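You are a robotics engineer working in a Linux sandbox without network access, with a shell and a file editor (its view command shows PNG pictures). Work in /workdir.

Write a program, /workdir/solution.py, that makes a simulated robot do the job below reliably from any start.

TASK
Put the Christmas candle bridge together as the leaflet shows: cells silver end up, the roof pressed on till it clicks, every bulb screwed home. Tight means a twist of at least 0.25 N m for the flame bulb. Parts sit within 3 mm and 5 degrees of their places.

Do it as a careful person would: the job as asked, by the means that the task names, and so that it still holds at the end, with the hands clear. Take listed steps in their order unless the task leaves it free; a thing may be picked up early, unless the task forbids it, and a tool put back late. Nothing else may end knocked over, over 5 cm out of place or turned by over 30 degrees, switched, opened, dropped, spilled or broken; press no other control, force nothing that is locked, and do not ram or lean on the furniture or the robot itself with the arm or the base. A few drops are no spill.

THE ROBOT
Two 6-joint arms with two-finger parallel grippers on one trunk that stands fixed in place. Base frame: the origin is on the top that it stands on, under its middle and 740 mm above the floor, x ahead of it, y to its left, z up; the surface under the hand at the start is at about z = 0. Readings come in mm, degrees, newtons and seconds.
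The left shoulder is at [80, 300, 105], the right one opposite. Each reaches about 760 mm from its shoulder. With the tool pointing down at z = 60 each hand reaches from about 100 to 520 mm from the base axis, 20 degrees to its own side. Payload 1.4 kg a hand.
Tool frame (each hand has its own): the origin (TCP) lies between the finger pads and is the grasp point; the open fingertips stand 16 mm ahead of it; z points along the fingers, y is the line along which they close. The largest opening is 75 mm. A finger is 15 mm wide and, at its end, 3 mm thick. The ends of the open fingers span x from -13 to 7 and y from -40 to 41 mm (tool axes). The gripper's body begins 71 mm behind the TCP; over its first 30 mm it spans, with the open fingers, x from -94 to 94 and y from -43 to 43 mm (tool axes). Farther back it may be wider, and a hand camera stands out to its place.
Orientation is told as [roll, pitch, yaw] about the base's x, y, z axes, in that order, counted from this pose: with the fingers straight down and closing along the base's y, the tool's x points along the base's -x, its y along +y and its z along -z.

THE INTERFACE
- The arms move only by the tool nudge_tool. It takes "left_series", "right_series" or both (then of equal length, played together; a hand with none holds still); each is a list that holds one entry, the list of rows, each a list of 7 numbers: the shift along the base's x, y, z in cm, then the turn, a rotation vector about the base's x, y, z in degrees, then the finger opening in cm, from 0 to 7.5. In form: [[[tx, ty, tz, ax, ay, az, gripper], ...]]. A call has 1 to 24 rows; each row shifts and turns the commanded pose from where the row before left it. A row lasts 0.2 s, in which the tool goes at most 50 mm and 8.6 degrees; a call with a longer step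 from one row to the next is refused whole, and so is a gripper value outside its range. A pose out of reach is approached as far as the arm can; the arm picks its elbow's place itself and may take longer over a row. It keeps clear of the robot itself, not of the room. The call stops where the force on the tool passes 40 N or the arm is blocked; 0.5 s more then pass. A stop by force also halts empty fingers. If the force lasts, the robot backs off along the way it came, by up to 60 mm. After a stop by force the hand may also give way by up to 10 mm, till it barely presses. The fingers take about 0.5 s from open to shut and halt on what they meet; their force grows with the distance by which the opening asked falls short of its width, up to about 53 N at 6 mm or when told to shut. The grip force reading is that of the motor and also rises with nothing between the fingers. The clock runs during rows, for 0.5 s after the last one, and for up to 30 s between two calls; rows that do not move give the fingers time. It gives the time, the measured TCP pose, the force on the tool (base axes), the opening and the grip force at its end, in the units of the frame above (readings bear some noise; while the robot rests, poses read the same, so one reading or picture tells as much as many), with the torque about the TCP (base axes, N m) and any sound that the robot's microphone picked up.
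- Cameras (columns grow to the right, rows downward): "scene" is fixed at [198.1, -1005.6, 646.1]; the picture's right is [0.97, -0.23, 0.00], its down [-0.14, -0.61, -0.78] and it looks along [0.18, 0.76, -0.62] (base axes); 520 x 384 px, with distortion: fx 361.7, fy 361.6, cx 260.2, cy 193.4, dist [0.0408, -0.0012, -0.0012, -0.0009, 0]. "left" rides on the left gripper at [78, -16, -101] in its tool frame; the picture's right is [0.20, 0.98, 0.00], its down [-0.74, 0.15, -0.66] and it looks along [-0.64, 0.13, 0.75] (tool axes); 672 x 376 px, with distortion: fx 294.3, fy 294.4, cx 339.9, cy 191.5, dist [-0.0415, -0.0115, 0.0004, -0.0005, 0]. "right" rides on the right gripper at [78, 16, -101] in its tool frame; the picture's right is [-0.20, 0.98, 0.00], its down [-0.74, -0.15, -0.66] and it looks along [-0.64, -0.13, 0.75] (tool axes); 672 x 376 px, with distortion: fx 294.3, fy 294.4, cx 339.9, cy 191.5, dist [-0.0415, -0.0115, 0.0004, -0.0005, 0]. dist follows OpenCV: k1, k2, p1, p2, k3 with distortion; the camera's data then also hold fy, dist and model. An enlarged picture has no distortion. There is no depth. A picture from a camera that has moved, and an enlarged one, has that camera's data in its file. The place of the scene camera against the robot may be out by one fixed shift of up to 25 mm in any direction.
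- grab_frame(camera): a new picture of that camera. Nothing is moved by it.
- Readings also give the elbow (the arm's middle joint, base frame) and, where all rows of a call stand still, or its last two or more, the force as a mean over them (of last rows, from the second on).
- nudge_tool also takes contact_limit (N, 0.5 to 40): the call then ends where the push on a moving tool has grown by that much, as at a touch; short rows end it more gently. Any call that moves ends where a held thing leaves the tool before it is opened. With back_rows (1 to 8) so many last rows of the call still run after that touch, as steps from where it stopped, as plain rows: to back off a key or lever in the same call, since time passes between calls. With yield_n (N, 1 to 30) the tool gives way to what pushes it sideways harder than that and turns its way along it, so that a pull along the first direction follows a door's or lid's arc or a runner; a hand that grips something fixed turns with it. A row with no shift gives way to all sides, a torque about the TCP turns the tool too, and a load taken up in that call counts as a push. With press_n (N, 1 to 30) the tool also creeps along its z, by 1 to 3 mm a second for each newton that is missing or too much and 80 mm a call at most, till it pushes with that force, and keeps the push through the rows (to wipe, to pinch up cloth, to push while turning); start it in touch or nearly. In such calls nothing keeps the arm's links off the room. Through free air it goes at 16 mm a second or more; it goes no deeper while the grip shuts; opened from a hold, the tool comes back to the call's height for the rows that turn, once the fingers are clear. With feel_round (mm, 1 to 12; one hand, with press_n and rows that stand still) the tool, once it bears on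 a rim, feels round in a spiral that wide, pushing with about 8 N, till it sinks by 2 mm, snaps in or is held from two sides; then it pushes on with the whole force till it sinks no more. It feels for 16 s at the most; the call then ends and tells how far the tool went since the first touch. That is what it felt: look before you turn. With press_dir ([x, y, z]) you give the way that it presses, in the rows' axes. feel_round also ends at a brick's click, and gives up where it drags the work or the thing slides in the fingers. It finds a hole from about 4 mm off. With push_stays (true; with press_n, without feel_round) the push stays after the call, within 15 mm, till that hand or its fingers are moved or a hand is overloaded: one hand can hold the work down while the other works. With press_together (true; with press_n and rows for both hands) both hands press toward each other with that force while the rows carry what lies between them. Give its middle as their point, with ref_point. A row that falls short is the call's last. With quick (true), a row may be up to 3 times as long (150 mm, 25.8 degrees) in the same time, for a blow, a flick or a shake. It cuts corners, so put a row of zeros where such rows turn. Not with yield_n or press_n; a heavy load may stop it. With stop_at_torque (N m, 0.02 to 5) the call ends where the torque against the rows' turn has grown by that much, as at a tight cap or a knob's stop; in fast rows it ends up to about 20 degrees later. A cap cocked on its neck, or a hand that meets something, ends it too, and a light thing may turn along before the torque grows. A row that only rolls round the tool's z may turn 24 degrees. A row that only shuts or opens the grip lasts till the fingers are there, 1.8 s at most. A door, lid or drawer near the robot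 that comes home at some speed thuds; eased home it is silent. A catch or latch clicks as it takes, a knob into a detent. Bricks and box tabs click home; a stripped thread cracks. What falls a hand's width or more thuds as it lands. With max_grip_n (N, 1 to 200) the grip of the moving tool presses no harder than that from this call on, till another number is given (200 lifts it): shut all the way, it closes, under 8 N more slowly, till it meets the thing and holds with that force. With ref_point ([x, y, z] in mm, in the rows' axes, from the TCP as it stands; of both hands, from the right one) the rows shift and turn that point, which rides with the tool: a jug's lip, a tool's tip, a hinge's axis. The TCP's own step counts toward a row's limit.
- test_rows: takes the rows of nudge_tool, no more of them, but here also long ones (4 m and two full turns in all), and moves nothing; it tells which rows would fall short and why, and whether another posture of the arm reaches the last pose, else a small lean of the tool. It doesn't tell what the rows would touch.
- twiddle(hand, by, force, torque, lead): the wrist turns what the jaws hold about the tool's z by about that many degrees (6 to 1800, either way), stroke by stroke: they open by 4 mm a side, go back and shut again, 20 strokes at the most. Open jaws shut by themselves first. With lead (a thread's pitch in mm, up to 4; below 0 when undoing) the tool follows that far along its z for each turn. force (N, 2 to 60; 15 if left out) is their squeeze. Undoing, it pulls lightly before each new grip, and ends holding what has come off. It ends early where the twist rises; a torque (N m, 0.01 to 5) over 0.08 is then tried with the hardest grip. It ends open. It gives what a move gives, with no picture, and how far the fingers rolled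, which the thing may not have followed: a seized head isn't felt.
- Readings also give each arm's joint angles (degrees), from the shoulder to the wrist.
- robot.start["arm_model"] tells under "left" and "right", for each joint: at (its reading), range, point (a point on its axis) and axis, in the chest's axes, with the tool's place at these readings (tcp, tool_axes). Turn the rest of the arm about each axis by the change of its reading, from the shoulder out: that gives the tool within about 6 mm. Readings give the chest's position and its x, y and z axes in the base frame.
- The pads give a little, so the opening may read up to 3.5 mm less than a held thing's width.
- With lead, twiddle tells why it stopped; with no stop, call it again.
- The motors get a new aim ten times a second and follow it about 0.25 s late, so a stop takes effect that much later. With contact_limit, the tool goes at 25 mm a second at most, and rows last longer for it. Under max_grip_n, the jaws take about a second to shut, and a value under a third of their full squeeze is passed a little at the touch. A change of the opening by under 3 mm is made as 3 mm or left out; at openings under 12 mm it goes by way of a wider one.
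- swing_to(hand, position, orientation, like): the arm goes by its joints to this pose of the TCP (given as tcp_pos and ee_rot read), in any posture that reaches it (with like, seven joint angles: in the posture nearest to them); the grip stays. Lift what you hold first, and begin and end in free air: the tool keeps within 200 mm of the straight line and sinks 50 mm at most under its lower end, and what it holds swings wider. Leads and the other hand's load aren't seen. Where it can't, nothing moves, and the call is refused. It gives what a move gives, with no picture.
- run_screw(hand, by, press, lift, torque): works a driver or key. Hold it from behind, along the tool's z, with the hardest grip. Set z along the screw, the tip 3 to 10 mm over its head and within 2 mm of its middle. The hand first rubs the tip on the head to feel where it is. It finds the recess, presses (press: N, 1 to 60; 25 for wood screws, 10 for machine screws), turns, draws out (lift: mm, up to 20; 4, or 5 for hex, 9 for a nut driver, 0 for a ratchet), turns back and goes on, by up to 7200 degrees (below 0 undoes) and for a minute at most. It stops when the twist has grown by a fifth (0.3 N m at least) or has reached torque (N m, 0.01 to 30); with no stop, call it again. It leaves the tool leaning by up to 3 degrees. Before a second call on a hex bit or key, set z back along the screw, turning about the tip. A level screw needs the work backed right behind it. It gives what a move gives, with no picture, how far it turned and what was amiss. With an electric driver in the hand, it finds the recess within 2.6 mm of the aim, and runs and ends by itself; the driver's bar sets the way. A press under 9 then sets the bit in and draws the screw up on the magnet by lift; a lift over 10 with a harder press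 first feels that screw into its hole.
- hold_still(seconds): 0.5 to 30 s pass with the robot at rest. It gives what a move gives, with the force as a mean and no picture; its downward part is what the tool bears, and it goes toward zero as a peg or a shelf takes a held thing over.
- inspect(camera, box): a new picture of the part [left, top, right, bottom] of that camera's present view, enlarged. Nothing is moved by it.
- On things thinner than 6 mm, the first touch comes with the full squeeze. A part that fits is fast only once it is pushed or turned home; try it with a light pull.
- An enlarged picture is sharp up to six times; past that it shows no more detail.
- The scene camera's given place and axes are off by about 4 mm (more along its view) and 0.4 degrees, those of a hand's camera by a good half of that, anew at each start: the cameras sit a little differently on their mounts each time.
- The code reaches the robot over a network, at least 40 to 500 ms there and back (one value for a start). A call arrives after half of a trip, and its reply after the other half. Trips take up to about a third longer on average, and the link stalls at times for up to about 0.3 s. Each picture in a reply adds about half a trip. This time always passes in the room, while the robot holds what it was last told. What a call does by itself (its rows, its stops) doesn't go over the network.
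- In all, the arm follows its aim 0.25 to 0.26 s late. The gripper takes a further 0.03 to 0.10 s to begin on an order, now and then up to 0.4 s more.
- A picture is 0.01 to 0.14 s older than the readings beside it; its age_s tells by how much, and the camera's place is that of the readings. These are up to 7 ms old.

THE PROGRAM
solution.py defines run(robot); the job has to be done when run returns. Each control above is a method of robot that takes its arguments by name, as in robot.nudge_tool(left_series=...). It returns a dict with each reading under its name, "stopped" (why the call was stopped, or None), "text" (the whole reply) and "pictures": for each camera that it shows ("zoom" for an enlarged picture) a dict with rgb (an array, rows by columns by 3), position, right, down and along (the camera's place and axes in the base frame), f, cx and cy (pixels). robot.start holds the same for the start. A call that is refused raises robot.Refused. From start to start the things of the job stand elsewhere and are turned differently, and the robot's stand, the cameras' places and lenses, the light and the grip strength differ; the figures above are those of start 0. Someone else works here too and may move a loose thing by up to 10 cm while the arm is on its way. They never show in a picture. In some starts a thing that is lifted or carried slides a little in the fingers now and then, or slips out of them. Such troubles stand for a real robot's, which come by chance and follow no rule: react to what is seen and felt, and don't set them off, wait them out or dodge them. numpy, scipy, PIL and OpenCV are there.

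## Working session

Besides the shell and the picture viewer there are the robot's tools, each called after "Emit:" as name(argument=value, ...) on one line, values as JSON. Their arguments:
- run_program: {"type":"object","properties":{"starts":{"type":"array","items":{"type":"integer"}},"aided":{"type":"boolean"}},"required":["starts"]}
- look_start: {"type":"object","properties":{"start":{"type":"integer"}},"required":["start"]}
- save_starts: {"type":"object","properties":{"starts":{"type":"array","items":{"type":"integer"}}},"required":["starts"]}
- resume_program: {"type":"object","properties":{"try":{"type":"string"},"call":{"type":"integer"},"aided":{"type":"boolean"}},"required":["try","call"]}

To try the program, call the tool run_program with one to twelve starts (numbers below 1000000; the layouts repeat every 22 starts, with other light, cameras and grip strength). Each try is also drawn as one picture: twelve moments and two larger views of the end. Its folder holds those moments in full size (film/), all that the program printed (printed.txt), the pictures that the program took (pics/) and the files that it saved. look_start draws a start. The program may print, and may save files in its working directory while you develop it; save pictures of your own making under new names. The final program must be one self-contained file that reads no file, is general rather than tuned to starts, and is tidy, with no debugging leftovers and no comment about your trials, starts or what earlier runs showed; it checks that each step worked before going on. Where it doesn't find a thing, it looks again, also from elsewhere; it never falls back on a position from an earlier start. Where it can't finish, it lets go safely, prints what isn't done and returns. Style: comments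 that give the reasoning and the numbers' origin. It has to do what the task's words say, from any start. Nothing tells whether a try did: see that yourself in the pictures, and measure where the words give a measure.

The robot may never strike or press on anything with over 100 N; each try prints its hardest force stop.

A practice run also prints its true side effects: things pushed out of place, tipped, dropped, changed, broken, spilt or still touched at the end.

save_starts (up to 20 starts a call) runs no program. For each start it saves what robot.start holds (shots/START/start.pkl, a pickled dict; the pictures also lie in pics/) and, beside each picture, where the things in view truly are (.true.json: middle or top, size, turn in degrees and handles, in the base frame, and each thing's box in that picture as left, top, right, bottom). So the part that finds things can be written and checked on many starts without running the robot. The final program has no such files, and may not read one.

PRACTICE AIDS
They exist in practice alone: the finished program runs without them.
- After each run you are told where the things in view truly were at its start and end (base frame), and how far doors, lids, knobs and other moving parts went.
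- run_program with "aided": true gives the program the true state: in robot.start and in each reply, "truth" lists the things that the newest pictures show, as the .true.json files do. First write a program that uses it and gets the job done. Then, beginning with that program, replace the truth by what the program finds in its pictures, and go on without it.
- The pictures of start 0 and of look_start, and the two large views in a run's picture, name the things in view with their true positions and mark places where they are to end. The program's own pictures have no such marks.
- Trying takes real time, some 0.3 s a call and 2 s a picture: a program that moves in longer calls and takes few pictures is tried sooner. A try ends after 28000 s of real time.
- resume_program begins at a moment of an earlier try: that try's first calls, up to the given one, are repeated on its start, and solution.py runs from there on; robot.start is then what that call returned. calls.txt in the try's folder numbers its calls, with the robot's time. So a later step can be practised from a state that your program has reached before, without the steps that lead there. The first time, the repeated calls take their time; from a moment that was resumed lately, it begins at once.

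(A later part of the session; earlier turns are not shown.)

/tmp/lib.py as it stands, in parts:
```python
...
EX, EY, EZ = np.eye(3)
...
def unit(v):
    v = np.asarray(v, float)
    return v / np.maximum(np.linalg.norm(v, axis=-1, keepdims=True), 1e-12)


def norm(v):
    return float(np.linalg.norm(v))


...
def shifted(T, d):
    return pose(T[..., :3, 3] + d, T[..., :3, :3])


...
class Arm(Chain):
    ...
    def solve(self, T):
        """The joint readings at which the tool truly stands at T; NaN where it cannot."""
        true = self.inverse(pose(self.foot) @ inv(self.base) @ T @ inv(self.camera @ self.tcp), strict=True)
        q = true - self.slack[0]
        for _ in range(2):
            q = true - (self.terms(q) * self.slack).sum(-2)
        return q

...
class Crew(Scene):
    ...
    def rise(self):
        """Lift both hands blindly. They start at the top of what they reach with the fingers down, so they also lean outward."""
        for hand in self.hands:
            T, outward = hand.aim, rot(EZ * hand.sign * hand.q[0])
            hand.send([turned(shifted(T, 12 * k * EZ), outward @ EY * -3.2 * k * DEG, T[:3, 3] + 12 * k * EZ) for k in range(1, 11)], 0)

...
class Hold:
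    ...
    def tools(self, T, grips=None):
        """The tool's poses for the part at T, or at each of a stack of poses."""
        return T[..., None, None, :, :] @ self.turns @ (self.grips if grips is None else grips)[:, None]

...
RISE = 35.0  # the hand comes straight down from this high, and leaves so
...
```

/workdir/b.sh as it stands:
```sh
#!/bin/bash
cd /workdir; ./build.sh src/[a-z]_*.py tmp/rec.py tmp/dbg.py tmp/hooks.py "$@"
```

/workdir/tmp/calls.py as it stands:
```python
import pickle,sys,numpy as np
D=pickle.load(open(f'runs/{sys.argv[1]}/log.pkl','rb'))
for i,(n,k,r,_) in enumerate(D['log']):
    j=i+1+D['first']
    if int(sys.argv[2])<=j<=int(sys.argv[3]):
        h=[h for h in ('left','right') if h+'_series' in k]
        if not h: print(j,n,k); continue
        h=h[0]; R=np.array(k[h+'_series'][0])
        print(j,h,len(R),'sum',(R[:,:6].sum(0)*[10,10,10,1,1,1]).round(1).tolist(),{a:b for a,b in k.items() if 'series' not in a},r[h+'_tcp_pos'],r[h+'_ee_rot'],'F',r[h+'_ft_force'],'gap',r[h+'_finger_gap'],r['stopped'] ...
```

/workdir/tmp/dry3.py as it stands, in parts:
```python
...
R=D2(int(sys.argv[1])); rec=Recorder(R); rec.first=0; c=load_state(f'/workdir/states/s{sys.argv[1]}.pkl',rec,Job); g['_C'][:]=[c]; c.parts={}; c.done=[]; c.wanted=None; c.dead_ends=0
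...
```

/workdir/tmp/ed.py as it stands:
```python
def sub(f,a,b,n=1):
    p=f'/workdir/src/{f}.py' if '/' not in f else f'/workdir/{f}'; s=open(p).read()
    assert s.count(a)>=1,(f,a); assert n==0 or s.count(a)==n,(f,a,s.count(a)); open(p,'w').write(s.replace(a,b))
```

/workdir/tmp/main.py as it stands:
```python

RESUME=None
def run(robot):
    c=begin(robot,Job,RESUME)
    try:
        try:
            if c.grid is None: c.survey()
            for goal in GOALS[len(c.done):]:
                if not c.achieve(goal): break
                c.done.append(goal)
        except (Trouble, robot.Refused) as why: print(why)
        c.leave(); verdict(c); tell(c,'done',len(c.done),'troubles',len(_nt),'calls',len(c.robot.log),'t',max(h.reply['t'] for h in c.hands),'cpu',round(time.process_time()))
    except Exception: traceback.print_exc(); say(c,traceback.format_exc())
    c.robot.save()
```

```bash
cd /workdir && grep -E " take .* w (15|54|50|61.5)$" runs/0[3]*/dev.txt | head -20; cat src/k_fit.py
```

```text
runs/031_start44/dev.txt:[1141] take bulb right [338.0, -618.0, 11.0] tilt 90 lean 119 w 54
runs/031_start45/dev.txt:[1127] take bulb right [420.0, -593.0, 11.0] tilt 90 lean -65 w 54
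runs/031_start45/dev.txt:[1265] take bulb right [437.0, -682.0, 11.0] tilt 90 lean -90 w 54
runs/031_start50/dev.txt:[1259] take bulb right [352.0, -391.0, 10.0] tilt 90 lean 70 w 15
runs/031_start55/dev.txt:[934] take bulb right [163.0, 65.0, 9.0] tilt 90 lean 55 w 15
runs/031_start55/dev.txt:[1044] take bulb right [405.0, -613.0, 10.0] tilt 90 lean -90 w 54
runs/033_start73/dev.txt:[1090] take bulb right [455.0, -666.0, 11.0] tilt 90 lean -90 w 54
runs/033_start83/dev.txt:[776] take bulb right [360.0, -510.0, 11.0] tilt 90 lean 20 w 54
runs/033_start83/dev.txt:[904] take bulb right [362.0, -635.0, 11.0] tilt 90 lean 86 w 54
runs/033_start83/dev.txt:[1054] take bulb right [403.0, -700.0, 10.0] tilt 90 lean 125 w 15
runs/033_start84/dev.txt:[1153] take bulb right [448.0, -314.0, 10.0] tilt 90 lean -90 w 54
runs/034_start70/dev.txt:[952] take bulb right [347.0, -514.0, 11.0] tilt 90 lean 75 w 15
runs/034_start70/dev.txt:[1074] take bulb right [340.0, -732.0, 11.0] tilt 90 lean -50 w 15
runs/034_start71/dev.txt:[1034] take bulb right [337.0, -678.0, 10.0] tilt 90 lean 136 w 54
runs/034_start90/dev.txt:[1314] take bulb right [352.0, -359.0, 10.0] tilt 90 lean -46 w 54
runs/036_start57/dev.txt:[938] take bulb right [445.0, -712.0, 10.0] tilt 90 lean 126 w 54
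runs/036_start57/dev.txt:[1080] take bulb right [354.0, -558.0, 10.0] tilt 90 lean 43 w 54
runs/036_start85/dev.txt:[1143] take bulb right [432.0, -406.0, 10.0] tilt 92 lean 95 w 15


# ---------------------------------------------------------------- fitting a part to the bridge

class Fitter(Handler):
    """Parts have 0.7 mm of play and a move scatters by half of that, so each is lined up by sight and set down softly."""
    HOVER = 3.5
    TIGHT = 0.4  # N m: the 0.25 asked for, and what the reading may be off by

    def __init__(self, robot):
        super().__init__(robot)
        self.parts = {}  # for each goal, the thing that has been left on or in its seat

    def offset(self, hand, goal):
        """The held part's pose in the axes of its place."""
        return inv(self.bridge.T @ goal.place) @ self.where(hand.load)

    def engaged(self, hand, goal):
        """Whether the held part is some way onto or into its seat."""
        x, y, z = self.offset(hand, goal)[:3, 3]
        return math.hypot(x, y) < 5 and z < goal.depth - 2.8

    def jolt(self):
        """The bridge stands loose, so a touch may have moved it a little."""
        self.belief.loosen(self.bridge, spread((0.7, 0.7, 0), (0, 0, 0.2)))

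    def view(self, hand, X, size):
        """An enlarged picture round the points X, fitted to the bridge, so that the arm's errors drop out of what it shows."""
        seen = True
        for again in (False, True):
            pic = self.enlarged(hand, X, size)
            H, S = self.belief.seen_from(hand, self.bridge)
            fit = self.fit(pic, self.bridge, S)
            if fit.hits >= 10 and fit.share >= 0.55:
                self.belief.absorb(H, S, gap(self.bridge.T, fit.T), fit.info)
                pic.T = hand.eye()
                return pic
            if fit.total < 60:  # too little of it shows to tell
                break
            if not again:
                self.belief.loosen(self.bridge, spread((4, 4, 0), (0, 0, 1)))
                seen = self.bridge in self.look(hand)
        if not seen:
            raise Trouble("the bridge is not where it was")
        return pic

    def sight(self, hand, goal, may_hide=False):
        """Measure the held part and its seat in one picture. Unless the seat may hide it, the part has to be found."""
        thing = hand.load
        self.check_load(hand)
        X = [apply(self.bridge.T @ goal.place, goal.depth * EZ), apply(self.where(thing), thing.kind.centre)]
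        if not self.watch(hand, self.view(hand, X, thing.kind.radius + 2)) and not may_hide:
            raise Trouble(f"the {thing.kind.name} has shifted in the fingers")

    def approach(self, hand, goal):
        """Bring the part over its seat; if it has slid in the fingers on the way, the hand takes another posture."""
        thing = hand.load
        for _ in range(3):
            grip = thing.grip
            cost, tools = self.fitting(hand, thing.hold, goal, inv(grip)[None])
            if not cost.min() < 40:
                break
            self.go(hand, hand.solve(shifted(tools[0, cost[0].argmin()], goal.rise * EZ)))
            self.check_load(hand)
            bridge = self.bridge.T
            self.look(hand)
            self.sight(hand, goal)
            slid, pushed = gap(grip, thing.grip), gap(bridge, self.bridge.T)
            if norm(slid[:3]) < 3 and norm(slid[3:]) < 4 * DEG and norm(pushed[:3]) < 8:
                return
        raise Trouble(f"the {thing.kind.name} cannot be fitted as it is held")

    def line_up(self, hand, goal, bias):
        """Bring the part just above its seat: upright, and so that the shoulder's turn lands it within half a millimetre.

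        It is taken to be `bias` away from where it looks to be. Returns its pose."""
        for k in range(9):
            T = shifted(self.where(hand.load), bias)
            mouth = self.bridge.T @ goal.place @ pose(goal.depth * EZ)
            period = math.pi if goal.kind is ROOF else 1e-6
            mouth = mouth @ pose(R=rot(EZ * period * round(yaw_of(inv(mouth) @ T) / period)))
            height = T[2, 3] - mouth[2, 3]
            landing, hover = gap(hand.swing(T, -height)[1], mouth), hand.swing(mouth, self.HOVER)[1]
            upright = norm(landing[3:]) < (1.8 + 0.3 * k) * DEG
            if k == 8 or upright and norm(landing[:2]) < 0.45 + 0.05 * k and 0.5 < height < 2 * self.HOVER:
                return T
            if not upright or norm(gap(T, hover)[:3]) > 10:
                self.straight(hand, hand.swing(mouth, self.SHORT + 1)[1] @ inv(T) @ hand.tool())
            else:
                hand.shift(T[:3, 3], gap(T, hover)[:3])
            self.sight(hand, goal)

    def lower(self, hand, goal, T):
        """Swing the part down from its pose T until it is 4 mm past the seat's mouth, or the hand feels it stand on something.

        Returns how far down it was told to go, and whether it stands."""
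        free, told = max(hand.reading("ft_force")[2], 0), 0.0
        for drop in (T[2, 3] - apply(self.bridge.T @ goal.place, goal.depth * EZ)[2] + 2.5, 2.5, 2.5):
            hand.turn_joints(hand.swing(T, -drop)[0])
            told, stands = told + drop, hand.reading("ft_force")[2] > free + 4
            if stands or self.offset(hand, goal)[2, 3] < goal.depth - 4:
                break
        self.jolt()
        if stands or goal.kind not in (CELL, SLEEVE):  # these two sit firmly in the fingers; the others may have tipped unfelt
            self.sight(hand, goal, may_hide=goal.kind is not BULB)
        return told, stands

    def push(self, hand, goal, force):
        left = self.offset(hand, goal)[2, 3]
        hand.press(force, int(np.clip(3.5 * left / force + 4, 4, 24)))
        self.jolt()
        self.sight(hand, goal, may_hide=True)

    def thread(self, hand, goal):
        """Bring the held part to its seat, and onto or into it. If it lands on the rim, it is tried again a little to one side."""
        thing = hand.load
        self.approach(hand, goal)
        # A picture tells least about how far away a part is, so the tries differ mostly in that. Once it has stood on the rim,
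        # its true height is known, and with it how far it is off along the line of sight. Blur makes wide parts look farther.
        errors = [-0.5 * (goal.kind in (DISH, SLEEVE))]
        for away, aside in ((0, 0), (0, 0), (0, 0), (0.8, 0), (-0.8, 0), (0, 0.6), (0, -0.6), (1.6, 0), (-1.6, 0)):
            ray = self.where(thing)[:3, 3] - hand.eye()[:3, 3]
            ahead, slope = unit(ray * (1, 1, 0)), -ray[2] / norm(ray[:2])
            bias = (np.median(errors[-3:]) + away) * ahead + aside * cross(EZ, ahead)
            told, stands = self.lower(hand, goal, self.line_up(hand, goal, bias))
            if self.engaged(hand, goal) and goal.depth < 10:
                return
            if self.engaged(hand, goal):
                self.push(hand, goal, 8)
                x, y, z = self.offset(hand, goal)[:3, 3]
                if math.hypot(x, y) > 10:
                    raise Trouble(f"the {thing.kind.name} has gone down beside its place")
                if z < goal.depth - 7:
                    return
                self.lift(hand, 14)
            else:
                T = self.offset(hand, goal)
                if stands and slope > 0.4 and goal.kind in (CELL, DISH, SLEEVE):
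                    height = T[2, 3] + 7.5 * angle(T[:3, 2], EZ) + 0.3 - goal.depth  # of the edge that it stands on
                    errors.append(np.clip(height / slope, -3, 3))
                hand.turn_joints(hand.swing(self.where(thing), told + 2)[0])  # friction takes 2 mm at the turn
            self.sight(hand, goal)
        raise Trouble(f"the {thing.kind.name} does not go in")

    def push_home(self, hand, goal):
        """Push ever harder, up to what the firmest push fit takes, until the part is down or, for the roof, has clicked."""
        hardest = 0
        for force in (8, 14) + (20, 25, 30) * (goal.kind in (CELL, ROOF)):
            if "snap" in hand.heard if goal.kind is ROOF else self.offset(hand, goal)[2, 3] < 1.8:
                break
            if force > 10:
                hand.set_opening(0, 2.2 * force)
            self.push(hand, goal, force)
            hardest = force
        if hardest > 10:
            hand.press(2)  # or the hand would sink as it opens

    def examine(self, hand, goal, heights):
        """Look for a part on or in the seat, near these heights over its place. Returns its pose in the place's axes, or None."""
        kind, seat = goal.kind, self.bridge.T @ goal.place
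        pic = self.view(hand, apply(seat, kind.centre + np.outer([min(heights), max(heights)], EZ)), kind.radius + 14)
        things, self.things = self.things, [t for t in self.things if t is not self.parts[goal]]
        found, best = None, 0.55
        for height in heights:
            trial = Thing(kind, self.bridge.T @ goal.place @ pose(height * EZ))
            fit = self.fit(pic, trial, spread((0.7, 0.7, 2.5), (3, 3, 1)), pieces=kind.on_bridge)
            T = inv(self.bridge.T @ goal.place) @ fit.T
            if kind is SLEEVE:  # a bare post has much the outline of a sleeve, but it is black
                there = norm(T[:2, 3]) < 2.5 and self.colours(pic, trial, fit.T, "light")[0] > 0.7
            else:
                there = norm(T[:2, 3]) < 5 and (fit.hits >= 40 and fit.share > 0.8 or self.colours(pic, trial, fit.T)[0] > 0.5)
            if there and fit.hits >= 20 and fit.share > best:
                found, best = T, fit.share + 0.1
        self.things = things
        return found

    def let_go(self, hand, goal):
        """Leave the part at its seat, and see how it sits there: in its place, a bulb ready to be turned, or still loose.

        Before it is given up as gone, it is sought all along the seat and from other sides."""
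        thing, height = hand.load, np.clip(self.offset(hand, goal)[2, 3], 0, goal.depth)
        self.parts[goal], thing.place, thing.holder, hand.load = thing, shifted(goal.place, height * EZ), None, None
        heights, found = [height] if goal.kind is BULB or height < 3 else [0, height], None
        hand.set_opening(min(thing.hold.width + 8, 75))
        self.lift(hand)
        for k in range(4):
            with contextlib.suppress(Trouble):
                if k > 1:
                    self.look_at(hand, apply(self.where(thing), goal.kind.centre))
                found = self.examine(hand, goal, np.arange(0, goal.depth + 3, 4.5) if k else heights)
            if found is not None:
                break
        if found is None:
            self.forget(self.parts.pop(goal))
        elif found[2, 3] < (6.5 if goal.kind is BULB else 2.6) and angle(found[:3, 2], EZ) < (10 if goal.kind is BULB else 5) * DEG:
            thing.place = shifted(goal.place, found[2, 3] * EZ * (goal.kind is BULB))
        else:
            self.set_free(thing, self.bridge.T @ goal.place @ found, 1.5, 2)

    def seated(self, goal):
        return goal in self.parts and self.parts[goal].place is not None

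    def screw(self, goal):
        """Turn a bulb that stands in its socket until it is tight.

        The torque is limited by the grip: the pads slip on the glass at about 0.017 N m for each newton."""
        bulb, rise = self.parts[goal], 22.0
        hand, row, column, stroke = self.strokes(bulb, rise)

        def around(turn=0.0):
            T = self.where(bulb)
            return turned(SCREWING.tools(T)[row, column], -EZ * turn, T[:3, 3])

        def gauge():
            self.jolt()
            found = self.examine(hand, goal, [(inv(goal.place) @ bulb.place)[2, 3]])
            if found is not None:
                bulb.place = shifted(goal.place, found[2, 3] * EZ)
            return (inv(goal.place) @ bulb.place)[2, 3]

        self.use(hand)
        hand.opening = 42
        self.go(hand, hand.solve(shifted(around(), rise * EZ)))
        self.look(hand)
        height = gauge()
        self.straight(hand, around())
        force, running, turned_by = SCREWING.force, [0.05], 0.0
        while turned_by < 5 * 2 * math.pi:
            parts = 1 if height > 1.5 else math.ceil(stroke / (50 * DEG))  # near home it is felt more often
            hand.settle(around(), 1.4)
            hand.set_opening(0, force)
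            if not self.holds(hand, SCREWING):
                raise Trouble("the fingers did not close on the bulb")
            axis, torques = apply(hand.tool() @ inv(SCREWING.grips[row]), 0 * EZ), []
            hand.lean_on(6)  # this makes the thread take, and holds the loose bridge down against the twist
            # The joints' friction is in the reading too; the free turns tell how much of it.
            while len(torques) < parts and sum(t > 0.15 for t in torques) < 2 and max(torques, default=0) <= self.TIGHT:
                torques.append(hand.twist(axis, -stroke / parts) - np.median(running))
            running += [t + np.median(running) for t in torques if t < 0.15]
            turn = stroke * len(torques) / parts
            turned_by += turn
            hand.lean_on(-6)
            hand.set_opening(SCREWING.width + 10)
            height = gauge()
            if max(torques) > self.TIGHT:
                if height > 1.8:
                    raise Trouble("the bulb jams before it is home")
                hand.set_opening(42, rows=1)
                self.lift(hand)
                return
            force += 9 * (sum(t > 0.15 for t in torques) > 1)
            self.straight(hand, *(around(turn * s) for s in np.linspace(1, 0, 16)[1:]))
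        raise Trouble("the bulb does not come tight")
```

```bash
cd /workdir && cat > tmp/e1.py <<'E'
from ed import sub
sub('f_move','''    def turn_joints(self, dq):''','''    def above(self, T, height):
        """The pose from which the tool comes down to T; at the end of its reach it is also drawn back, or it could not rise."""
        out = (T[..., :3, 3] - self.foot) * (1, 1, 0)
        back = np.clip((np.linalg.norm(out, axis=-1, keepdims=True) - 620) / 100, 0, 0.6)
        return shifted(T, height * (EZ - back * unit(out)))

    def turn_joints(self, dq):''')
sub('i_plan','''        """The cost of bringing the tool straight down to each of these poses, from joints near their ends and from tight spots."""''',
'''        """The cost of bringing the tool down to each of these poses: joints near their ends, tight spots, and slanting jaws."""''')
sub('i_plan','(slant < 0.36) &','(slant < 0.36 + 0.12 * self.dead_ends) &')
sub('i_plan','hand.solve(shifted(tools[which], np.linspace(0, rise, 3)[:, None, None] * EZ))','hand.solve(hand.above(tools[which], np.linspace(0, rise, 3)[:, None, None]))')
sub('i_plan','abs(R[2, 2]) < 0.75','abs(R[2, 2]) < 0.8')
sub('j_hand','hand.solve(shifted(before @ tool, RISE * EZ))','hand.solve(hand.above(before @ tool, RISE))')
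sub('j_hand','(shifted(thing.T @ tool, z * EZ) for z in (RISE, self.SHORT, 1))','(hand.above(thing.T @ tool, z) for z in (RISE, self.SHORT, 1))')
sub('j_hand','hand.solve(shifted(tool, RISE * EZ))','hand.solve(hand.above(tool, RISE))')
E
./py tmp/e1.py && ./b.sh tmp/main.py && ./py tmp/dry3.py 20 && grep -vE "swing|press|sight|twist|checkpoint" /tmp/dry/dev.txt | sed -n '/== bulb/,$p' | cut -c1-150
```

```text
done 18 troubles 7 calls 468 t 1 cpu 40
[208] == bulb 1
[208] choose bulb 1 5 cost 0.7 
[208] take bulb right [341.0, -310.0, 10.0] tilt 90 lean 70 w 20.6
[213]   taken [0.7, 0.0, 0.5, -0.8, -0.5, -0.3]  F[-0.1, 0.2, 0.2] M[0.0, 0.0, 0.0] gap 20.6 gf 0.0  
[213] thread bulb 1 lean 69
[220] strokes right lean 25 stroke 90
[244] == bulb 5
[244] choose bulb 5 4 cost 3.1 stations
[244] take bulb right [561.0, -415.0, 11.0] tilt 90 lean -75 w 20.6
[249]   taken [0.3, -0.0, -0.3, -0.6, -0.4, 0.2]  F[-0.1, 0.2, 0.2] M[0.0, 0.0, 0.0] gap 20.6 gf 0.0  
[249] lay [306.0, 126.0, 20.0]
[252]   !! right F[-0.1, 0.2, 0.2] M[0.0, 0.0, 0.0] gap 20.6 gf 0.0  {'heard': 'snap'}
[254] choose bulb 5 4 cost 0.3 
[254] take bulb left [320.0, 150.0, 19.0] tilt 90 lean 50 w 20.6
[263]   taken [-0.4, 0.0, 0.3, -0.5, -0.9, -0.4]  F[-0.4, 0.4, 0.0] M[0.0, 0.0, 0.0] gap 20.6 gf 0.1  
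[263] thread bulb 5 lean 49
[273] strokes right lean 5 stroke 150
[298] == bulb 2
[298] choose bulb 2 3 cost inf stations
[302] TROUBLE no bulb can be reached ['achieve', 'attempt', 'fetch', 'plan']
PRINT bulb 2: no bulb can be reached
[303] search (array([ 501.57, -317.33,  187.26]),) {'least': 1, 'most': 6}
[304] searched cell:0 roof:0 dish:0 sleeve:0 bulb:3 bulb strip:1 peg strip:1 cell block:1
[304] == bulb 2
[304] choose bulb 2 3 cost 6.9 stations
[304] take bulb right [749.0, -404.0, 11.0] tilt 90 lean -40 w 20.6
[309]   taken [-0.1, 0.0, -0.0, 0.3, -0.1, -0.4]  F[-0.1, 0.2, 0.2] M[0.0, 0.0, 0.0] gap 20.6 gf 0.0  
[309] lay [407.0, 23.0, 18.0]
[313]   !! right F[-0.1, 0.2, 0.2] M[0.0, 0.0, 0.0] gap 20.6 gf 0.0  {'heard': 'snap'}
[315] choose bulb 2 3 cost 0.0 
[315] take bulb right [437.0, 6.0, 16.0] tilt 90 lean 55 w 20.6
[317]   astray [0.3, 1.4, -5.3, 0.0, 0.4, 0.3] F[-0.1, 0.2, 0.2] M[0.0, 0.0, 0.0] gap 32.60000000000007 gf 0.0  
[321]   taken [-0.3, -0.0, 0.0, 0.3, -0.3, 0.2]  F[-0.1, 0.2, 0.2] M[0.0, 0.0, 0.0] gap 20.6 gf 0.0  
[321] thread bulb 2 lean 55
[330] strokes right lean 35 stroke 120
[349] == bulb 4
[349] choose bulb 4 2 cost inf stations
[351] TROUBLE no bulb can be reached ['achieve', 'attempt', 'fetch', 'plan']
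PRINT bulb 4: no bulb can be reached
[352] search (array([ 481.6 , -304.43,  232.3 ]),) {'least': 1, 'most': 6}
[353] searched cell:0 roof:0 dish:0 sleeve:0 bulb:2 bulb strip:1 peg strip:1 cell block:1
[353] == bulb 4
[353] choose bulb 4 2 cost inf stations
[355] TROUBLE no bulb can be reached ['achieve', 'attempt', 'fetch', 'plan']
PRINT bulb 4: no bulb can be reached
[356] search (array([ 430.76, -355.62,  222.79]),) {'least': 1, 'most': 6}
[357] searched cell:0 roof:0 dish:0 sleeve:0 bulb:2 bulb strip:1 peg strip:1 cell block:1
[357] == bulb 4
[357] choose bulb 4 2 cost inf stations
[359] TROUBLE no bulb can be reached ['achieve', 'attempt', 'fetch', 'plan']
PRINT bulb 4: no bulb can be reached
[360] search (array([ 496.64, -423.14,  203.78]),) {'least': 1, 'most': 6}
[361] searched cell:0 roof:0 dish:0 sleeve:0 bulb:2 bulb strip:1 peg strip:1 cell block:1
[361] == bulb 4
[361] choose bulb 4 2 cost 14.3 stations
[361] take bulb right [656.0, -374.0, 10.0] tilt 90 lean 131 w 54
[366]   taken [-0.8, 0.0, 0.5, -0.0, -0.5, -0.6]  F[-0.1, 0.2, 0.2] M[0.0, 0.0, 0.0] gap 54.0 gf 0.0  
[366] lay [288.0, 17.0, 23.0]
[369]   !! right F[-0.1, 0.2, 0.2] M[0.0, 0.0, 0.0] gap 54.0 gf 0.0  {'heard': 'snap'}
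[371] choose bulb 4 2 cost 0.3 
[371] take bulb left [272.0, -3.0, 15.0] tilt 90 lean 55 w 20.6
[378]   taken [0.3, -0.0, -0.1, 0.4, 0.4, 0.3]  F[-0.4, 0.4, 0.0] M[0.0, 0.0, 0.0] gap 20.6 gf 0.1  
[378] thread bulb 4 lean 55
[387] strokes right lean 25 stroke 120
[410] == bulb 3
[410] choose bulb 3 1 cost inf stations
[411] TROUBLE no bulb can be reached ['achieve', 'attempt', 'fetch', 'plan']
PRINT bulb 3: no bulb can be reached
[412] search (array([ 532.16, -483.72,  199.58]),) {'least': 1, 'most': 6}
[413] searched cell:0 roof:0 dish:0 sleeve:0 bulb:1 bulb strip:1 peg strip:1 cell block:1
[413] == bulb 3
[413] choose bulb 3 1 cost inf stations
[414] TROUBLE no bulb can be reached ['achieve', 'attempt', 'fetch', 'plan']
PRINT bulb 3: no bulb can be reached
[415] search (array([ 517.41, -558.02,  198.88]),) {'least': 1, 'most': 6}
[417] searched cell:0 roof:0 dish:0 sleeve:0 bulb:1 bulb strip:1 peg strip:1 cell block:1
[417] == bulb 3
[417] choose bulb 3 1 cost inf stations
[418] TROUBLE no bulb can be reached ['achieve', 'attempt', 'fetch', 'plan']
PRINT bulb 3: no bulb can be reached
[419] search (array([ 439.21, -387.32,  193.03]),) {'least': 1, 'most': 6}
[420] searched cell:0 roof:0 dish:0 sleeve:0 bulb:1 bulb strip:1 peg strip:1 cell block:1
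[420] == bulb 3
[420] choose bulb 3 1 cost 24.5 stations
[420] take bulb right [728.0, -581.0, 10.0] tilt 90 lean -45 w 15
[426]   taken [0.8, -3.4, -0.0, 0.1, 0.3, -0.4]  F[-0.1, 0.2, 0.2] M[0.0, 0.0, 0.0] gap 15.0 gf 0.0  
[426] lay [283.0, 131.0, 19.0]
[430]   !! right F[-0.1, 0.2, 0.2] M[0.0, 0.0, 0.0] gap 15.0 gf 0.0  {'heard': 'snap'}
[432]   astray [-0.5, -0.3, 4.7, -0.1, 0.0, 0.1] F[-0.1, 0.2, 0.2] M[0.0, 0.0, 0.0] gap 26.0 gf 0.0  
[432] choose bulb 3 1 cost 0.0 
[432] take bulb right [331.0, 120.0, 15.0] tilt 90 lean 55 w 20.6
[434]   astray [-0.0, 1.5, -5.5, -0.1, 0.4, 0.3] F[-0.1, 0.2, 0.2] M[0.0, 0.0, 0.0] gap 32.600000000000065 gf 0.0  
[438]   taken [-0.3, -0.0, 0.0, 0.3, -0.3, 0.2]  F[-0.1, 0.2, 0.2] M[0.0, 0.0, 0.0] gap 20.6 gf 0.0  
[438] thread bulb 3 lean 55
[447] strokes right lean 40 stroke 120
[468] done 18 troubles 7 calls 468 t 1 cpu 40
PRINT 467 calls 39.45391583442688
```

Emit:
run_program(starts=[64], aided=true)

```text
start 64: the program ran to its end; ended at 2229 s after 1587 calls; force stops 0; side effects: none; picture: runs/039_start64/film.png
truly, at the start (base frame, mm): drip dish middle [135.0, 219.0, 6.0], turned 105.0 degrees; candle sleeve middle [13.0, -134.0, 31.0], turned -47.0 degrees; drip dish middle [208.0, -275.0, 6.0], turned -172.0 degrees; drip dish middle [138.0, -125.0, 6.0], turned -125.0 degrees; candle sleeve middle [15.0, 105.0, 31.0], turned 41.0 degrees; drip dish middle [311.0, 178.0, 6.0], turned -83.0 degrees; candle sleeve middle [107.0, -42.0, 31.0], turned 69.0 degrees; drip dish middle [320.0, -300.0, 6.0], turned 130.0 degrees; candle sleeve middle [105.0, -189.0, 31.0], turned 59.0 degrees; green cell middle [163.0, -347.0, 25.0], turned 126.0 degrees; green cell middle [386.0, -492.0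, 25.0], turned 109.0 degrees; flame bulb middle [700.0, -601.0, 10.0], turned -162.0 degrees; flame bulb middle [538.0, -408.0, 10.0], turned 147.0 degrees; flame bulb middle [355.0, -339.0, 10.0], turned -61.0 degrees; flame bulb middle [725.0, -402.0, 10.0], turned 152.0 degrees; flame bulb middle [638.0, -363.0, 10.0], turned 134.0 degrees
truly, at the end (base frame, mm): drip dish middle [434.0, -204.0, 94.0], turned -85.0 degrees; candle sleeve middle [534.0, -306.0, 74.0], turned -69.0 degrees; drip dish middle [332.0, -101.0, 46.0], turned 82.0 degrees; candle sleeve middle [383.0, -152.0, 98.0], turned -137.0 degrees; drip dish middle [535.0, -306.0, 46.0], turned 48.0 degrees; candle sleeve middle [333.0, -101.0, 74.0], turned -38.0 degrees; drip dish middle [484.0, -255.0, 70.0], turned 159.0 degrees; candle sleeve middle [484.0, -255.0, 98.0], turned 102.0 degrees; drip dish middle [383.0, -152.0, 70.0], turned 91.0 degrees; candle sleeve middle [434.0, -203.0, 122.0], turned 43.0 degrees; flame bulb middle [715.0, -604.0, 10.0], turned -50.0 degrees; flame bulb middle [333.0, -101.0, 124.0], turned 71.0 degrees; flame bulb middle [535.0, -306.0, 124.0], turned -4.0 degrees; flame bulb middle [484.0, -255.0, 148.0], turned 89.0 degrees; flame bulb middle [383.0, -152.0, 148.0], turned -39.0 degrees; cottage roof middle [384.0, -253.0, 67.0], turned -45.0 degrees
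VERDICT ['green cell []', 'flame bulb [(124, 0), (124, 0), (148, 0), (148, 0)]']
done 17 troubles 16 calls 1587 t 2228.4 cpu 127
```

```bash
cd /workdir && grep -vE "swing|press|sight|twist|checkpoint|examine" runs/039_start64/dev.txt | sed -n '/== bulb/,$p' | cut -c1-190; grep -E "TROUBLE" runs/039_start64/dev.txt | head -5 | cut -c1-150; ls runs/039_start64/*.pkl | tail -22 | tr '\n' ' '
```

```text
[897] == bulb 1
[897] choose bulb 1 5 cost 0.7 
[897] take bulb right [339.0, -312.0, 11.0] tilt 90 lean 70 w 20.6
[906]   taken [-1.0, -0.3, 0.9, -0.4, -4.5, -0.7] 93/101 F[-0.5, -0.2, -1.9] M[-0.04, -0.05, 0.01] gap 19.8 gf 17.2  
[906] thread bulb 1 lean 66
[909]   SLID [0.1, 0.0, -2.1, -0.1, 4.4, 0.4]
[918]   SLID [-1.3, -0.7, 3.9, 0.4, -6.0, -1.0]
[933] strokes right lean 30 stroke 110
[1015] == bulb 5
[1015] choose bulb 5 4 cost 3.1 stations
[1015] take bulb right [559.0, -418.0, 11.0] tilt 90 lean -60 w 20.6
[1016]   astray [-3.3, 2.5, -4.1, 0.2, 0.1, 0.0] F[1.4, 1.0, 1.4] M[0.08, 0.01, -0.03] gap 32.8 gf 0.1  
[1025]   taken [-1.1, 0.1, -1.7, -0.4, -1.6, -0.1] 54/54 F[-1.2, 0.9, -1.7] M[0.05, -0.05, 0.01] gap 19.8 gf 16.1  
[1025] lay [242.0, 143.0, 19.0]
[1033]   astray [0.1, -0.9, -4.9, -0.3, 0.1, 0.1] F[0.5, 1.1, -0.7] M[0.03, -0.02, -0.06] gap 30.8 gf 0.0  
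[1034] choose bulb 5 4 cost 0.1 
[1034] take bulb right [225.0, 169.0, 10.0] tilt 90 lean 55 w 20.6
[1045]   taken [0.4, 0.1, -1.5, -0.7, 0.2, -0.3] 106/106 F[0.6, 0.2, -2.2] M[0.02, -0.02, -0.05] gap 19.8 gf 16.2  
[1045] thread bulb 5 lean 55
[1064] strokes right lean 5 stroke 150
[1136]   !! right F[-0.6, 0.1, -0.9] M[-0.02, -0.03, 0.03] gap 30.8 gf 0.1  {'right hand out of reach, approached as far as the arm can': "row 1 (row 1: the arm can't take that pose from thi
[1140] == bulb 2
[1140] choose bulb 2 3 cost inf stations
[1150] TROUBLE no bulb can be reached ['achieve', 'attempt', 'fetch', 'plan']
PRINT bulb 2: no bulb can be reached
[1151] search (array([ 492.31377644, -233.77151974,  197.66934102]),) {'least': 1, 'most': 6}
[1153] searched cell:0 roof:0 dish:0 sleeve:0 bulb:3 bulb strip:1 peg strip:1 cell block:1
[1153] == bulb 2
[1153] choose bulb 2 3 cost 6.7 stations
[1153] take bulb right [747.0, -407.0, 11.0] tilt 90 lean -40 w 20.6
[1163]   taken [0.4, -0.3, -1.7, 0.0, -2.7, -0.4] 46/47 F[-7.0, 0.0, -1.9] M[0.01, -0.03, 0.02] gap 20.5 gf 17.0  
[1163] lay [286.0, 99.0, 19.0]
[1172] choose bulb 2 3 cost 0.1 
[1172] take bulb right [266.0, 125.0, 11.0] tilt 92 lean 55 w 20.6
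[1183]   taken [0.5, 0.2, -1.2, -0.9, 0.5, -0.5] 105/106 F[0.5, 0.8, -1.8] M[0.1, -0.01, 0.03] gap 19.8 gf 16.4  
[1183] thread bulb 2 lean 55
[1210] strokes right lean 35 stroke 110
PRINT bulb 2: the bridge is not where it was
[1231] search (array([ 478.63886963, -247.30272168,  157.7675836 ]),) {'least': 1, 'most': 6}
[1233] searched cell:0 roof:0 dish:0 sleeve:0 bulb:2 bulb strip:1 peg strip:1 cell block:1
[1233] == bulb 2
[1233] strokes right lean 45 stroke 120
[1290] == bulb 4
[1290] choose bulb 4 2 cost inf stations
[1297] TROUBLE no bulb can be reached ['achieve', 'attempt', 'fetch', 'plan']
PRINT bulb 4: no bulb can be reached
[1298] search (array([ 428.94583677, -284.33785754,  183.52402084]),) {'least': 1, 'most': 6}
[1300] searched cell:0 roof:0 dish:0 sleeve:0 bulb:2 bulb strip:1 peg strip:1 cell block:1
[1300] == bulb 4
[1300] choose bulb 4 2 cost inf stations
[1306] TROUBLE no bulb can be reached ['achieve', 'attempt', 'fetch', 'plan']
PRINT bulb 4: no bulb can be reached
[1307] search (array([ 492.07052619, -430.84921542,  200.88134417]),) {'least': 1, 'most': 6}
[1309] searched cell:0 roof:0 dish:0 sleeve:0 bulb:2 bulb strip:1 peg strip:1 cell block:1
[1309] == bulb 4
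[1309] choose bulb 4 2 cost inf stations
[1315] TROUBLE no bulb can be reached ['achieve', 'attempt', 'fetch', 'plan']
PRINT bulb 4: no bulb can be reached
[1316] search (array([ 429.93800352, -419.9339541 ,  209.09155685]),) {'least': 1, 'most': 6}
[1318] searched cell:0 roof:0 dish:1 sleeve:0 bulb:2 bulb strip:1 peg strip:1 cell block:1
[1318] == bulb 4
[1318] choose bulb 4 2 cost 13.8 stations
[1318] take bulb right [654.0, -375.0, 11.0] tilt 90 lean 130 w 54
[1331]   taken [0.8, -0.5, -0.3, 0.9, 0.2, -1.0] 106/146 F[-4.4, 0.8, -0.4] M[-0.01, -0.07, -0.01] gap 53.9 gf 6.5  
[1331] lay [291.0, 15.0, 22.0]
[1339] choose bulb 4 2 cost 0.4 
[1339] take bulb left [276.0, -7.0, 10.0] tilt 88 lean 55 w 20.6
[1343]   astray [-0.6, 4.2, -2.1, 0.4, -0.2, -0.0] F[0.9, 0.3, 2.0] M[0.07, 0.01, -0.01] gap 32.6 gf 0.0  
[1351]   taken [0.1, -0.2, -0.5, 1.0, 1.7, 0.4] 101/106 F[-0.5, -1.5, -3.3] M[0.02, -0.03, 0.03] gap 19.8 gf 15.7  
[1351] thread bulb 4 lean 57
[1391]   SLID [2.2, -0.4, -2.9, 0.2, 3.7, -0.3]
[1407]   SLID [-1.5, 0.2, 2.0, -0.1, -2.6, 0.2]
[1464] strokes right lean 25 stroke 120
[1465]   !! left F[-1.0, -0.3, -2.9] M[0.0, -0.03, -0.06] gap 28.6 gf 0.1  {'left hand out of reach, approached as far as the arm can': "row 22 (row 22: the arm can't take that pose from thi
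[1466] TROUBLE the left arm was stopped on its way: out of reach ['attempt', 'screw', 'use', 'park', 'go']
PRINT bulb 4: the left arm was stopped on its way: out of reach
[1467] search (array([210.63142845, 373.05754904, 565.95612224]),) {'least': 1, 'most': 6}
[1468]   astray [0.5, 3.6, -5.2, 0.4, 0.7, -0.7] F[-0.9, 0.7, 0.7] M[0.06, -0.01, -0.03] gap 28.6 gf 0.2  
[1469] searched cell:0 roof:0 dish:1 sleeve:0 bulb:1 bulb strip:1 peg strip:1 cell block:1
[1469] == bulb 4
[1469] strokes right lean 25 stroke 120
[1539] == bulb 3
[1539] choose bulb 3 1 cost inf stations
[1542] TROUBLE no bulb can be reached ['achieve', 'attempt', 'fetch', 'plan']
PRINT bulb 3: no bulb can be reached
[1543] search (array([ 517.49081575, -380.27429262,  204.360821  ]),) {'least': 1, 'most': 6}
[1545] searched cell:0 roof:0 dish:1 sleeve:0 bulb:1 bulb strip:1 peg strip:1 cell block:1
[1545] == bulb 3
[1545] choose bulb 3 1 cost inf stations
[1548] TROUBLE no bulb can be reached ['achieve', 'attempt', 'fetch', 'plan']
PRINT bulb 3: no bulb can be reached
[1549] search (array([ 483.15078994, -495.53746966,  203.7850251 ]),) {'least': 1, 'most': 6}
[1551] searched cell:0 roof:0 dish:1 sleeve:0 bulb:1 bulb strip:1 peg strip:1 cell block:1
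[1551] == bulb 3
[1551] choose bulb 3 1 cost inf stations
[1554] TROUBLE no bulb can be reached ['achieve', 'attempt', 'fetch', 'plan']
PRINT bulb 3: no bulb can be reached
[1555] search (array([ 560.32263251, -404.11180169,  237.54010519]),) {'least': 1, 'most': 6}
[1557] searched cell:0 roof:0 dish:1 sleeve:0 bulb:1 bulb strip:1 peg strip:1 cell block:1
[1557] == bulb 3
[1557] choose bulb 3 1 cost 24.5 stations
[1557] take bulb right [726.0, -583.0, 10.0] tilt 90 lean -45 w 15
[1565] TROUBLE the fingers did not close on the bulb ['attempt', 'fetch', 'take']
PRINT bulb 3: the fingers did not close on the bulb
[1566] search (array([ 678.05915588, -598.90948692,   16.54484383]),) {'least': 1, 'most': 6}
[1568]   astray [-2.6, -2.0, -3.1, -0.1, 0.7, -0.1] F[1.9, -3.1, -0.4] M[-0.06, 0.0, 0.02] gap 0.0 gf 42.9  
[1569] searched cell:0 roof:0 dish:1 sleeve:0 bulb:1 bulb strip:1 peg strip:1 cell block:1
[1569] == bulb 3
[1569] choose bulb 3 1 cost inf stations
[1571] TROUBLE no bulb can be reached ['achieve', 'attempt', 'fetch', 'plan']
PRINT bulb 3: no bulb can be reached
[1572] search (array([ 465.17281417, -425.8423238 ,  214.70028358]),) {'least': 1, 'most': 6}
[1576] searched cell:0 roof:0 dish:1 sleeve:0 bulb:1 bulb strip:1 peg strip:1 cell block:1
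[1576] == bulb 3
[1576] choose bulb 3 1 cost inf stations
[1579] TROUBLE no bulb can be reached ['achieve', 'attempt', 'fetch', 'plan']
PRINT bulb 3: no bulb can be reached
[1587] VERDICT ['green cell []', 'flame bulb [(124, 0), (124, 0), (148, 0), (148, 0)]']
[1587] done 17 troubles 16 calls 1587 t 2228.4 cpu 127
[539] TROUBLE the sleeve does not go in ['achieve', 'attempt', 'thread']
[633] TROUBLE the sleeve does not sit in the fingers as it should ['attempt', 'fetch', 'take']
[750] TROUBLE the sleeve has shifted in the fingers ['thread', 'approach', 'sight']
[764] TROUBLE the sleeve is not where it was ['attempt', 'fetch', 'take']
[1150] TROUBLE no bulb can be reached ['achieve', 'attempt', 'fetch', 'plan']
runs/039_start64/state1539.pkl runs/039_start64/state1545.pkl runs/039_start64/state1551.pkl runs/039_start64/state1557.pkl runs/039_start64/state1569.pkl runs/039_start64/state1576.pkl runs/039_start64/state198.pkl runs/039_start64/state247.pkl runs/039_start64/state287.pkl runs/039_start64/state316.pkl runs/039_start64/state351.pkl runs/039_start64/state381.pkl runs/039_start64/state551.pkl runs/039_start64/state581.pkl runs/039_start64/state623.pkl runs/039_start64/state648.pkl runs/039_start64/state73.pkl runs/039_start64/state732.pkl runs/039_start64/state762.pkl runs/039_start64/state770.pkl runs/039_start64/state802.pkl runs/039_start64/state897.pkl 
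```

```bash
cd /workdir && ./py tmp/calls.py 039_start64 1557 1568 | cut -c1-260; cat tmp/raw.py; ls runs/039_start64/pics | tail -22 | tr '\n' ' '
```

```text
1557 grab_frame {'camera': 'right'}
1558 right 24 sum [186.5, -229.6, -137.3, -89.9, -25.8, 88.8] {} [657.0, -598.2, 59.8] [-41.6, -35.2, 47.1] F [-4.3, 2.5, 0.2] gap 26.6 
1559 grab_frame {'camera': 'right'}
1560 inspect {'camera': 'right', 'box': [234, 37, 458, 163]}
1561 right 5 sum [13.7, -5.4, -31.8, 0.4, 0.7, 0.1] {} [676.2, -607.2, 32.4] [-42.6, -35.5, 47.8] F [-6.3, 3.5, -0.9] gap 26.6 
1562 inspect {'camera': 'right', 'box': [227, 78, 477, 218]}
1563 right 6 sum [1.5, -0.4, -10.8, 0.2, 0.4, 0.0] {'yield_n': 30} [676.3, -606.6, 23.7] [-41.8, -35.3, 47.4] F [-9.8, 4.2, 4.8] gap 26.6 
1564 right 4 sum [1.6, -0.5, -2.5, -0.0, -0.1, 0.0] {'yield_n': 30} [678.0, -607.1, 22.9] [-42.0, -35.4, 47.5] F [-9.5, 3.8, 7.2] gap 26.8 
1565 right 3 sum [0.0, 0.0, 0.0, 0.0, 0.0, 0.0] {'max_grip_n': 10} [678.9, -607.8, 18.2] [-41.8, -35.3, 47.5] F [-7.1, 4.6, -0.5] gap 0.0 
1566 right 5 sum [0.7, -1.1, 36.8, 0.2, -0.4, 0.1] {} [680.3, -608.6, 55.5] [-42.3, -35.4, 47.7] F [-5.5, 3.3, -0.5] gap 0.0 
1567 right 24 sum [-239.6, 103.0, 134.7, 110.0, 35.2, -79.5] {} [437.3, -509.3, 181.1] [34.7, 23.9, -81.5] F [3.7, -4.5, 1.2] gap 0.0 
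1568 right 1 sum [0.0, 0.0, 0.0, 0.0, 0.0, 0.0] {} [437.1, -508.9, 181.5] [34.7, 24.1, -81.7] F [1.9, -3.1, -0.4] gap 0.0 
# raw.py RUN n1 n2 ... : the raw pictures of those calls as one sheet
from dev import *
run=sys.argv[1]; D=loadlog(run); f=D.get('first',0); ims=[]
for n in map(int,sys.argv[2:]):
    r=D['log'][n-1-f][2]; p=list(r['pictures'].values())[0]; ims.append(cv2.resize(np.ascontiguousarray(p['rgb'][...,::-1]),(525,295),interpolation=cv2.INTER_CUBIC))
sheet(ims,'tmp/a.png',3,1,labels=sys.argv[2:])
971_zoom.json 971_zoom.png 974_zoom.json 974_zoom.png 976_zoom.json 976_zoom.png 978_zoom.json 978_zoom.png 980_zoom.json 980_zoom.png 982_zoom.json 982_zoom.png 984_zoom.json 984_zoom.png 988_zoom.json 988_zoom.png 991_zoom.json 991_zoom.png 993_right.json 993_right.png 994_zoom.json 994_zoom.png 
```

```bash
cd /workdir && ./py tmp/raw.py 039_start64 1559 1560 1562 1569 1570 1571
```

```text
Traceback (most recent call last):
  File "/workdir/tmp/raw.py", line 5, in <module>
    r=D['log'][n-1-f][2]; p=list(r['pictures'].values())[0]; ims.append(cv2.resize(np.ascontiguousarray(p['rgb'][...,::-1]),(525,295),interpolation=cv2.INTER_CUBIC))
                            ~~~~~~~~~~~~~~~~~~~~~~~~~~~~^^^
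IndexError: list index out of range
```

View /workdir/tmp/a.png

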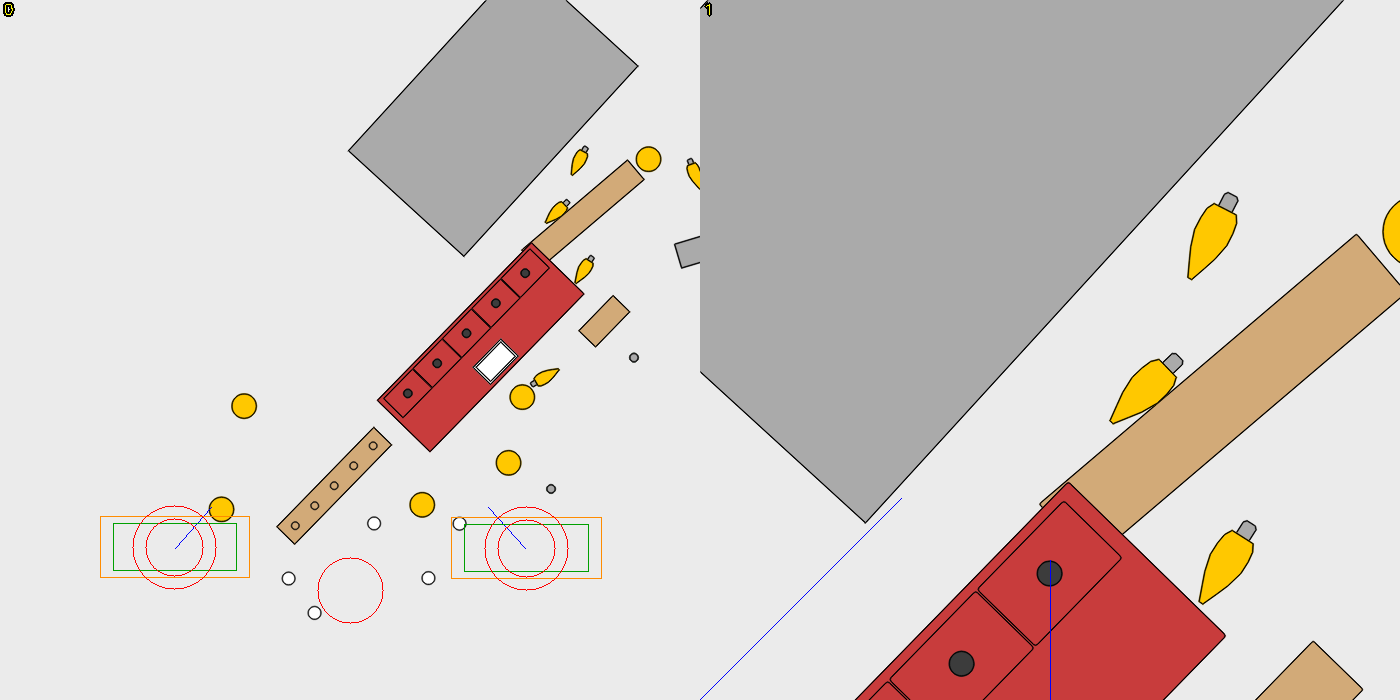

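```bash
cd /workdir && ./py tmp/raw.py 039_start64 1559 1560 1562 1569 && cat tmp/rp.py
```

```text
# offline replay of a logged try with the present code: G=prog(); c=resume(G,run,checkpoint)
from dev import *
import traceback
class End(Exception): pass
class Replay:
    class Refused(Exception): pass
    def __init__(s,run,at=0):
        s.D=loadlog(run); s.first=s.D.get('first',0); s.n=max(at-s.first,0); s.start=s.D['start'] if s.n==0 else s.D['log'][s.n-1][2]
    def __getattr__(s,name):
        def f(**k):
            if s.n>=len(s.D['log']): raise End('log ends')
            n,kk,r,_=s.D['log'][s.n]
            if n!=name: raise End(f'call {s.n+s.first+1}: {name} instead of {n}')
            s.n+=1; return r
        return f
def prog(*extra):
    g={}; fs=sorted(glob.glob('/workdir/src/[a-z]_*.py'))+['/workdir/tmp/rec.py','/workdir/tmp/dbg.py','/workdir/tmp/hooks.py']+['/workdir/'+e for e in extra]
    src=''.join(open(f).read() for f in fs); open('/tmp/lib.py','w').write(src); os.makedirs('/tmp/dry',exist_ok=True); os.chdir('/tmp/dry'); exec(compile(src,'/tmp/lib.py','exec'),g); return g
def resume(g,run,at,cls,src=None):
    R=g['Recorder'](Replay(run,at)); R.first=at
    c=g[cls](R) if at==0 else g['load_state'](f'/workdir/runs/{src or run}/state{at}.pkl',R,g[cls]); return c
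def passive(c,hand,until,act):
    """feed the logged moves to the hand, and call act() at each enlarged picture"""
    R=c.robot; P=[v for v in R.__dict__.values() if isinstance(v,Replay)][0]
    while P.n+P.first<until:
        n=P.D['log'][P.n][0]
        if n=='inspect': act()
        elif n=='grab_frame': c.look(hand)
        else: hand.reply=getattr(R,n)(); hand.note([])
```

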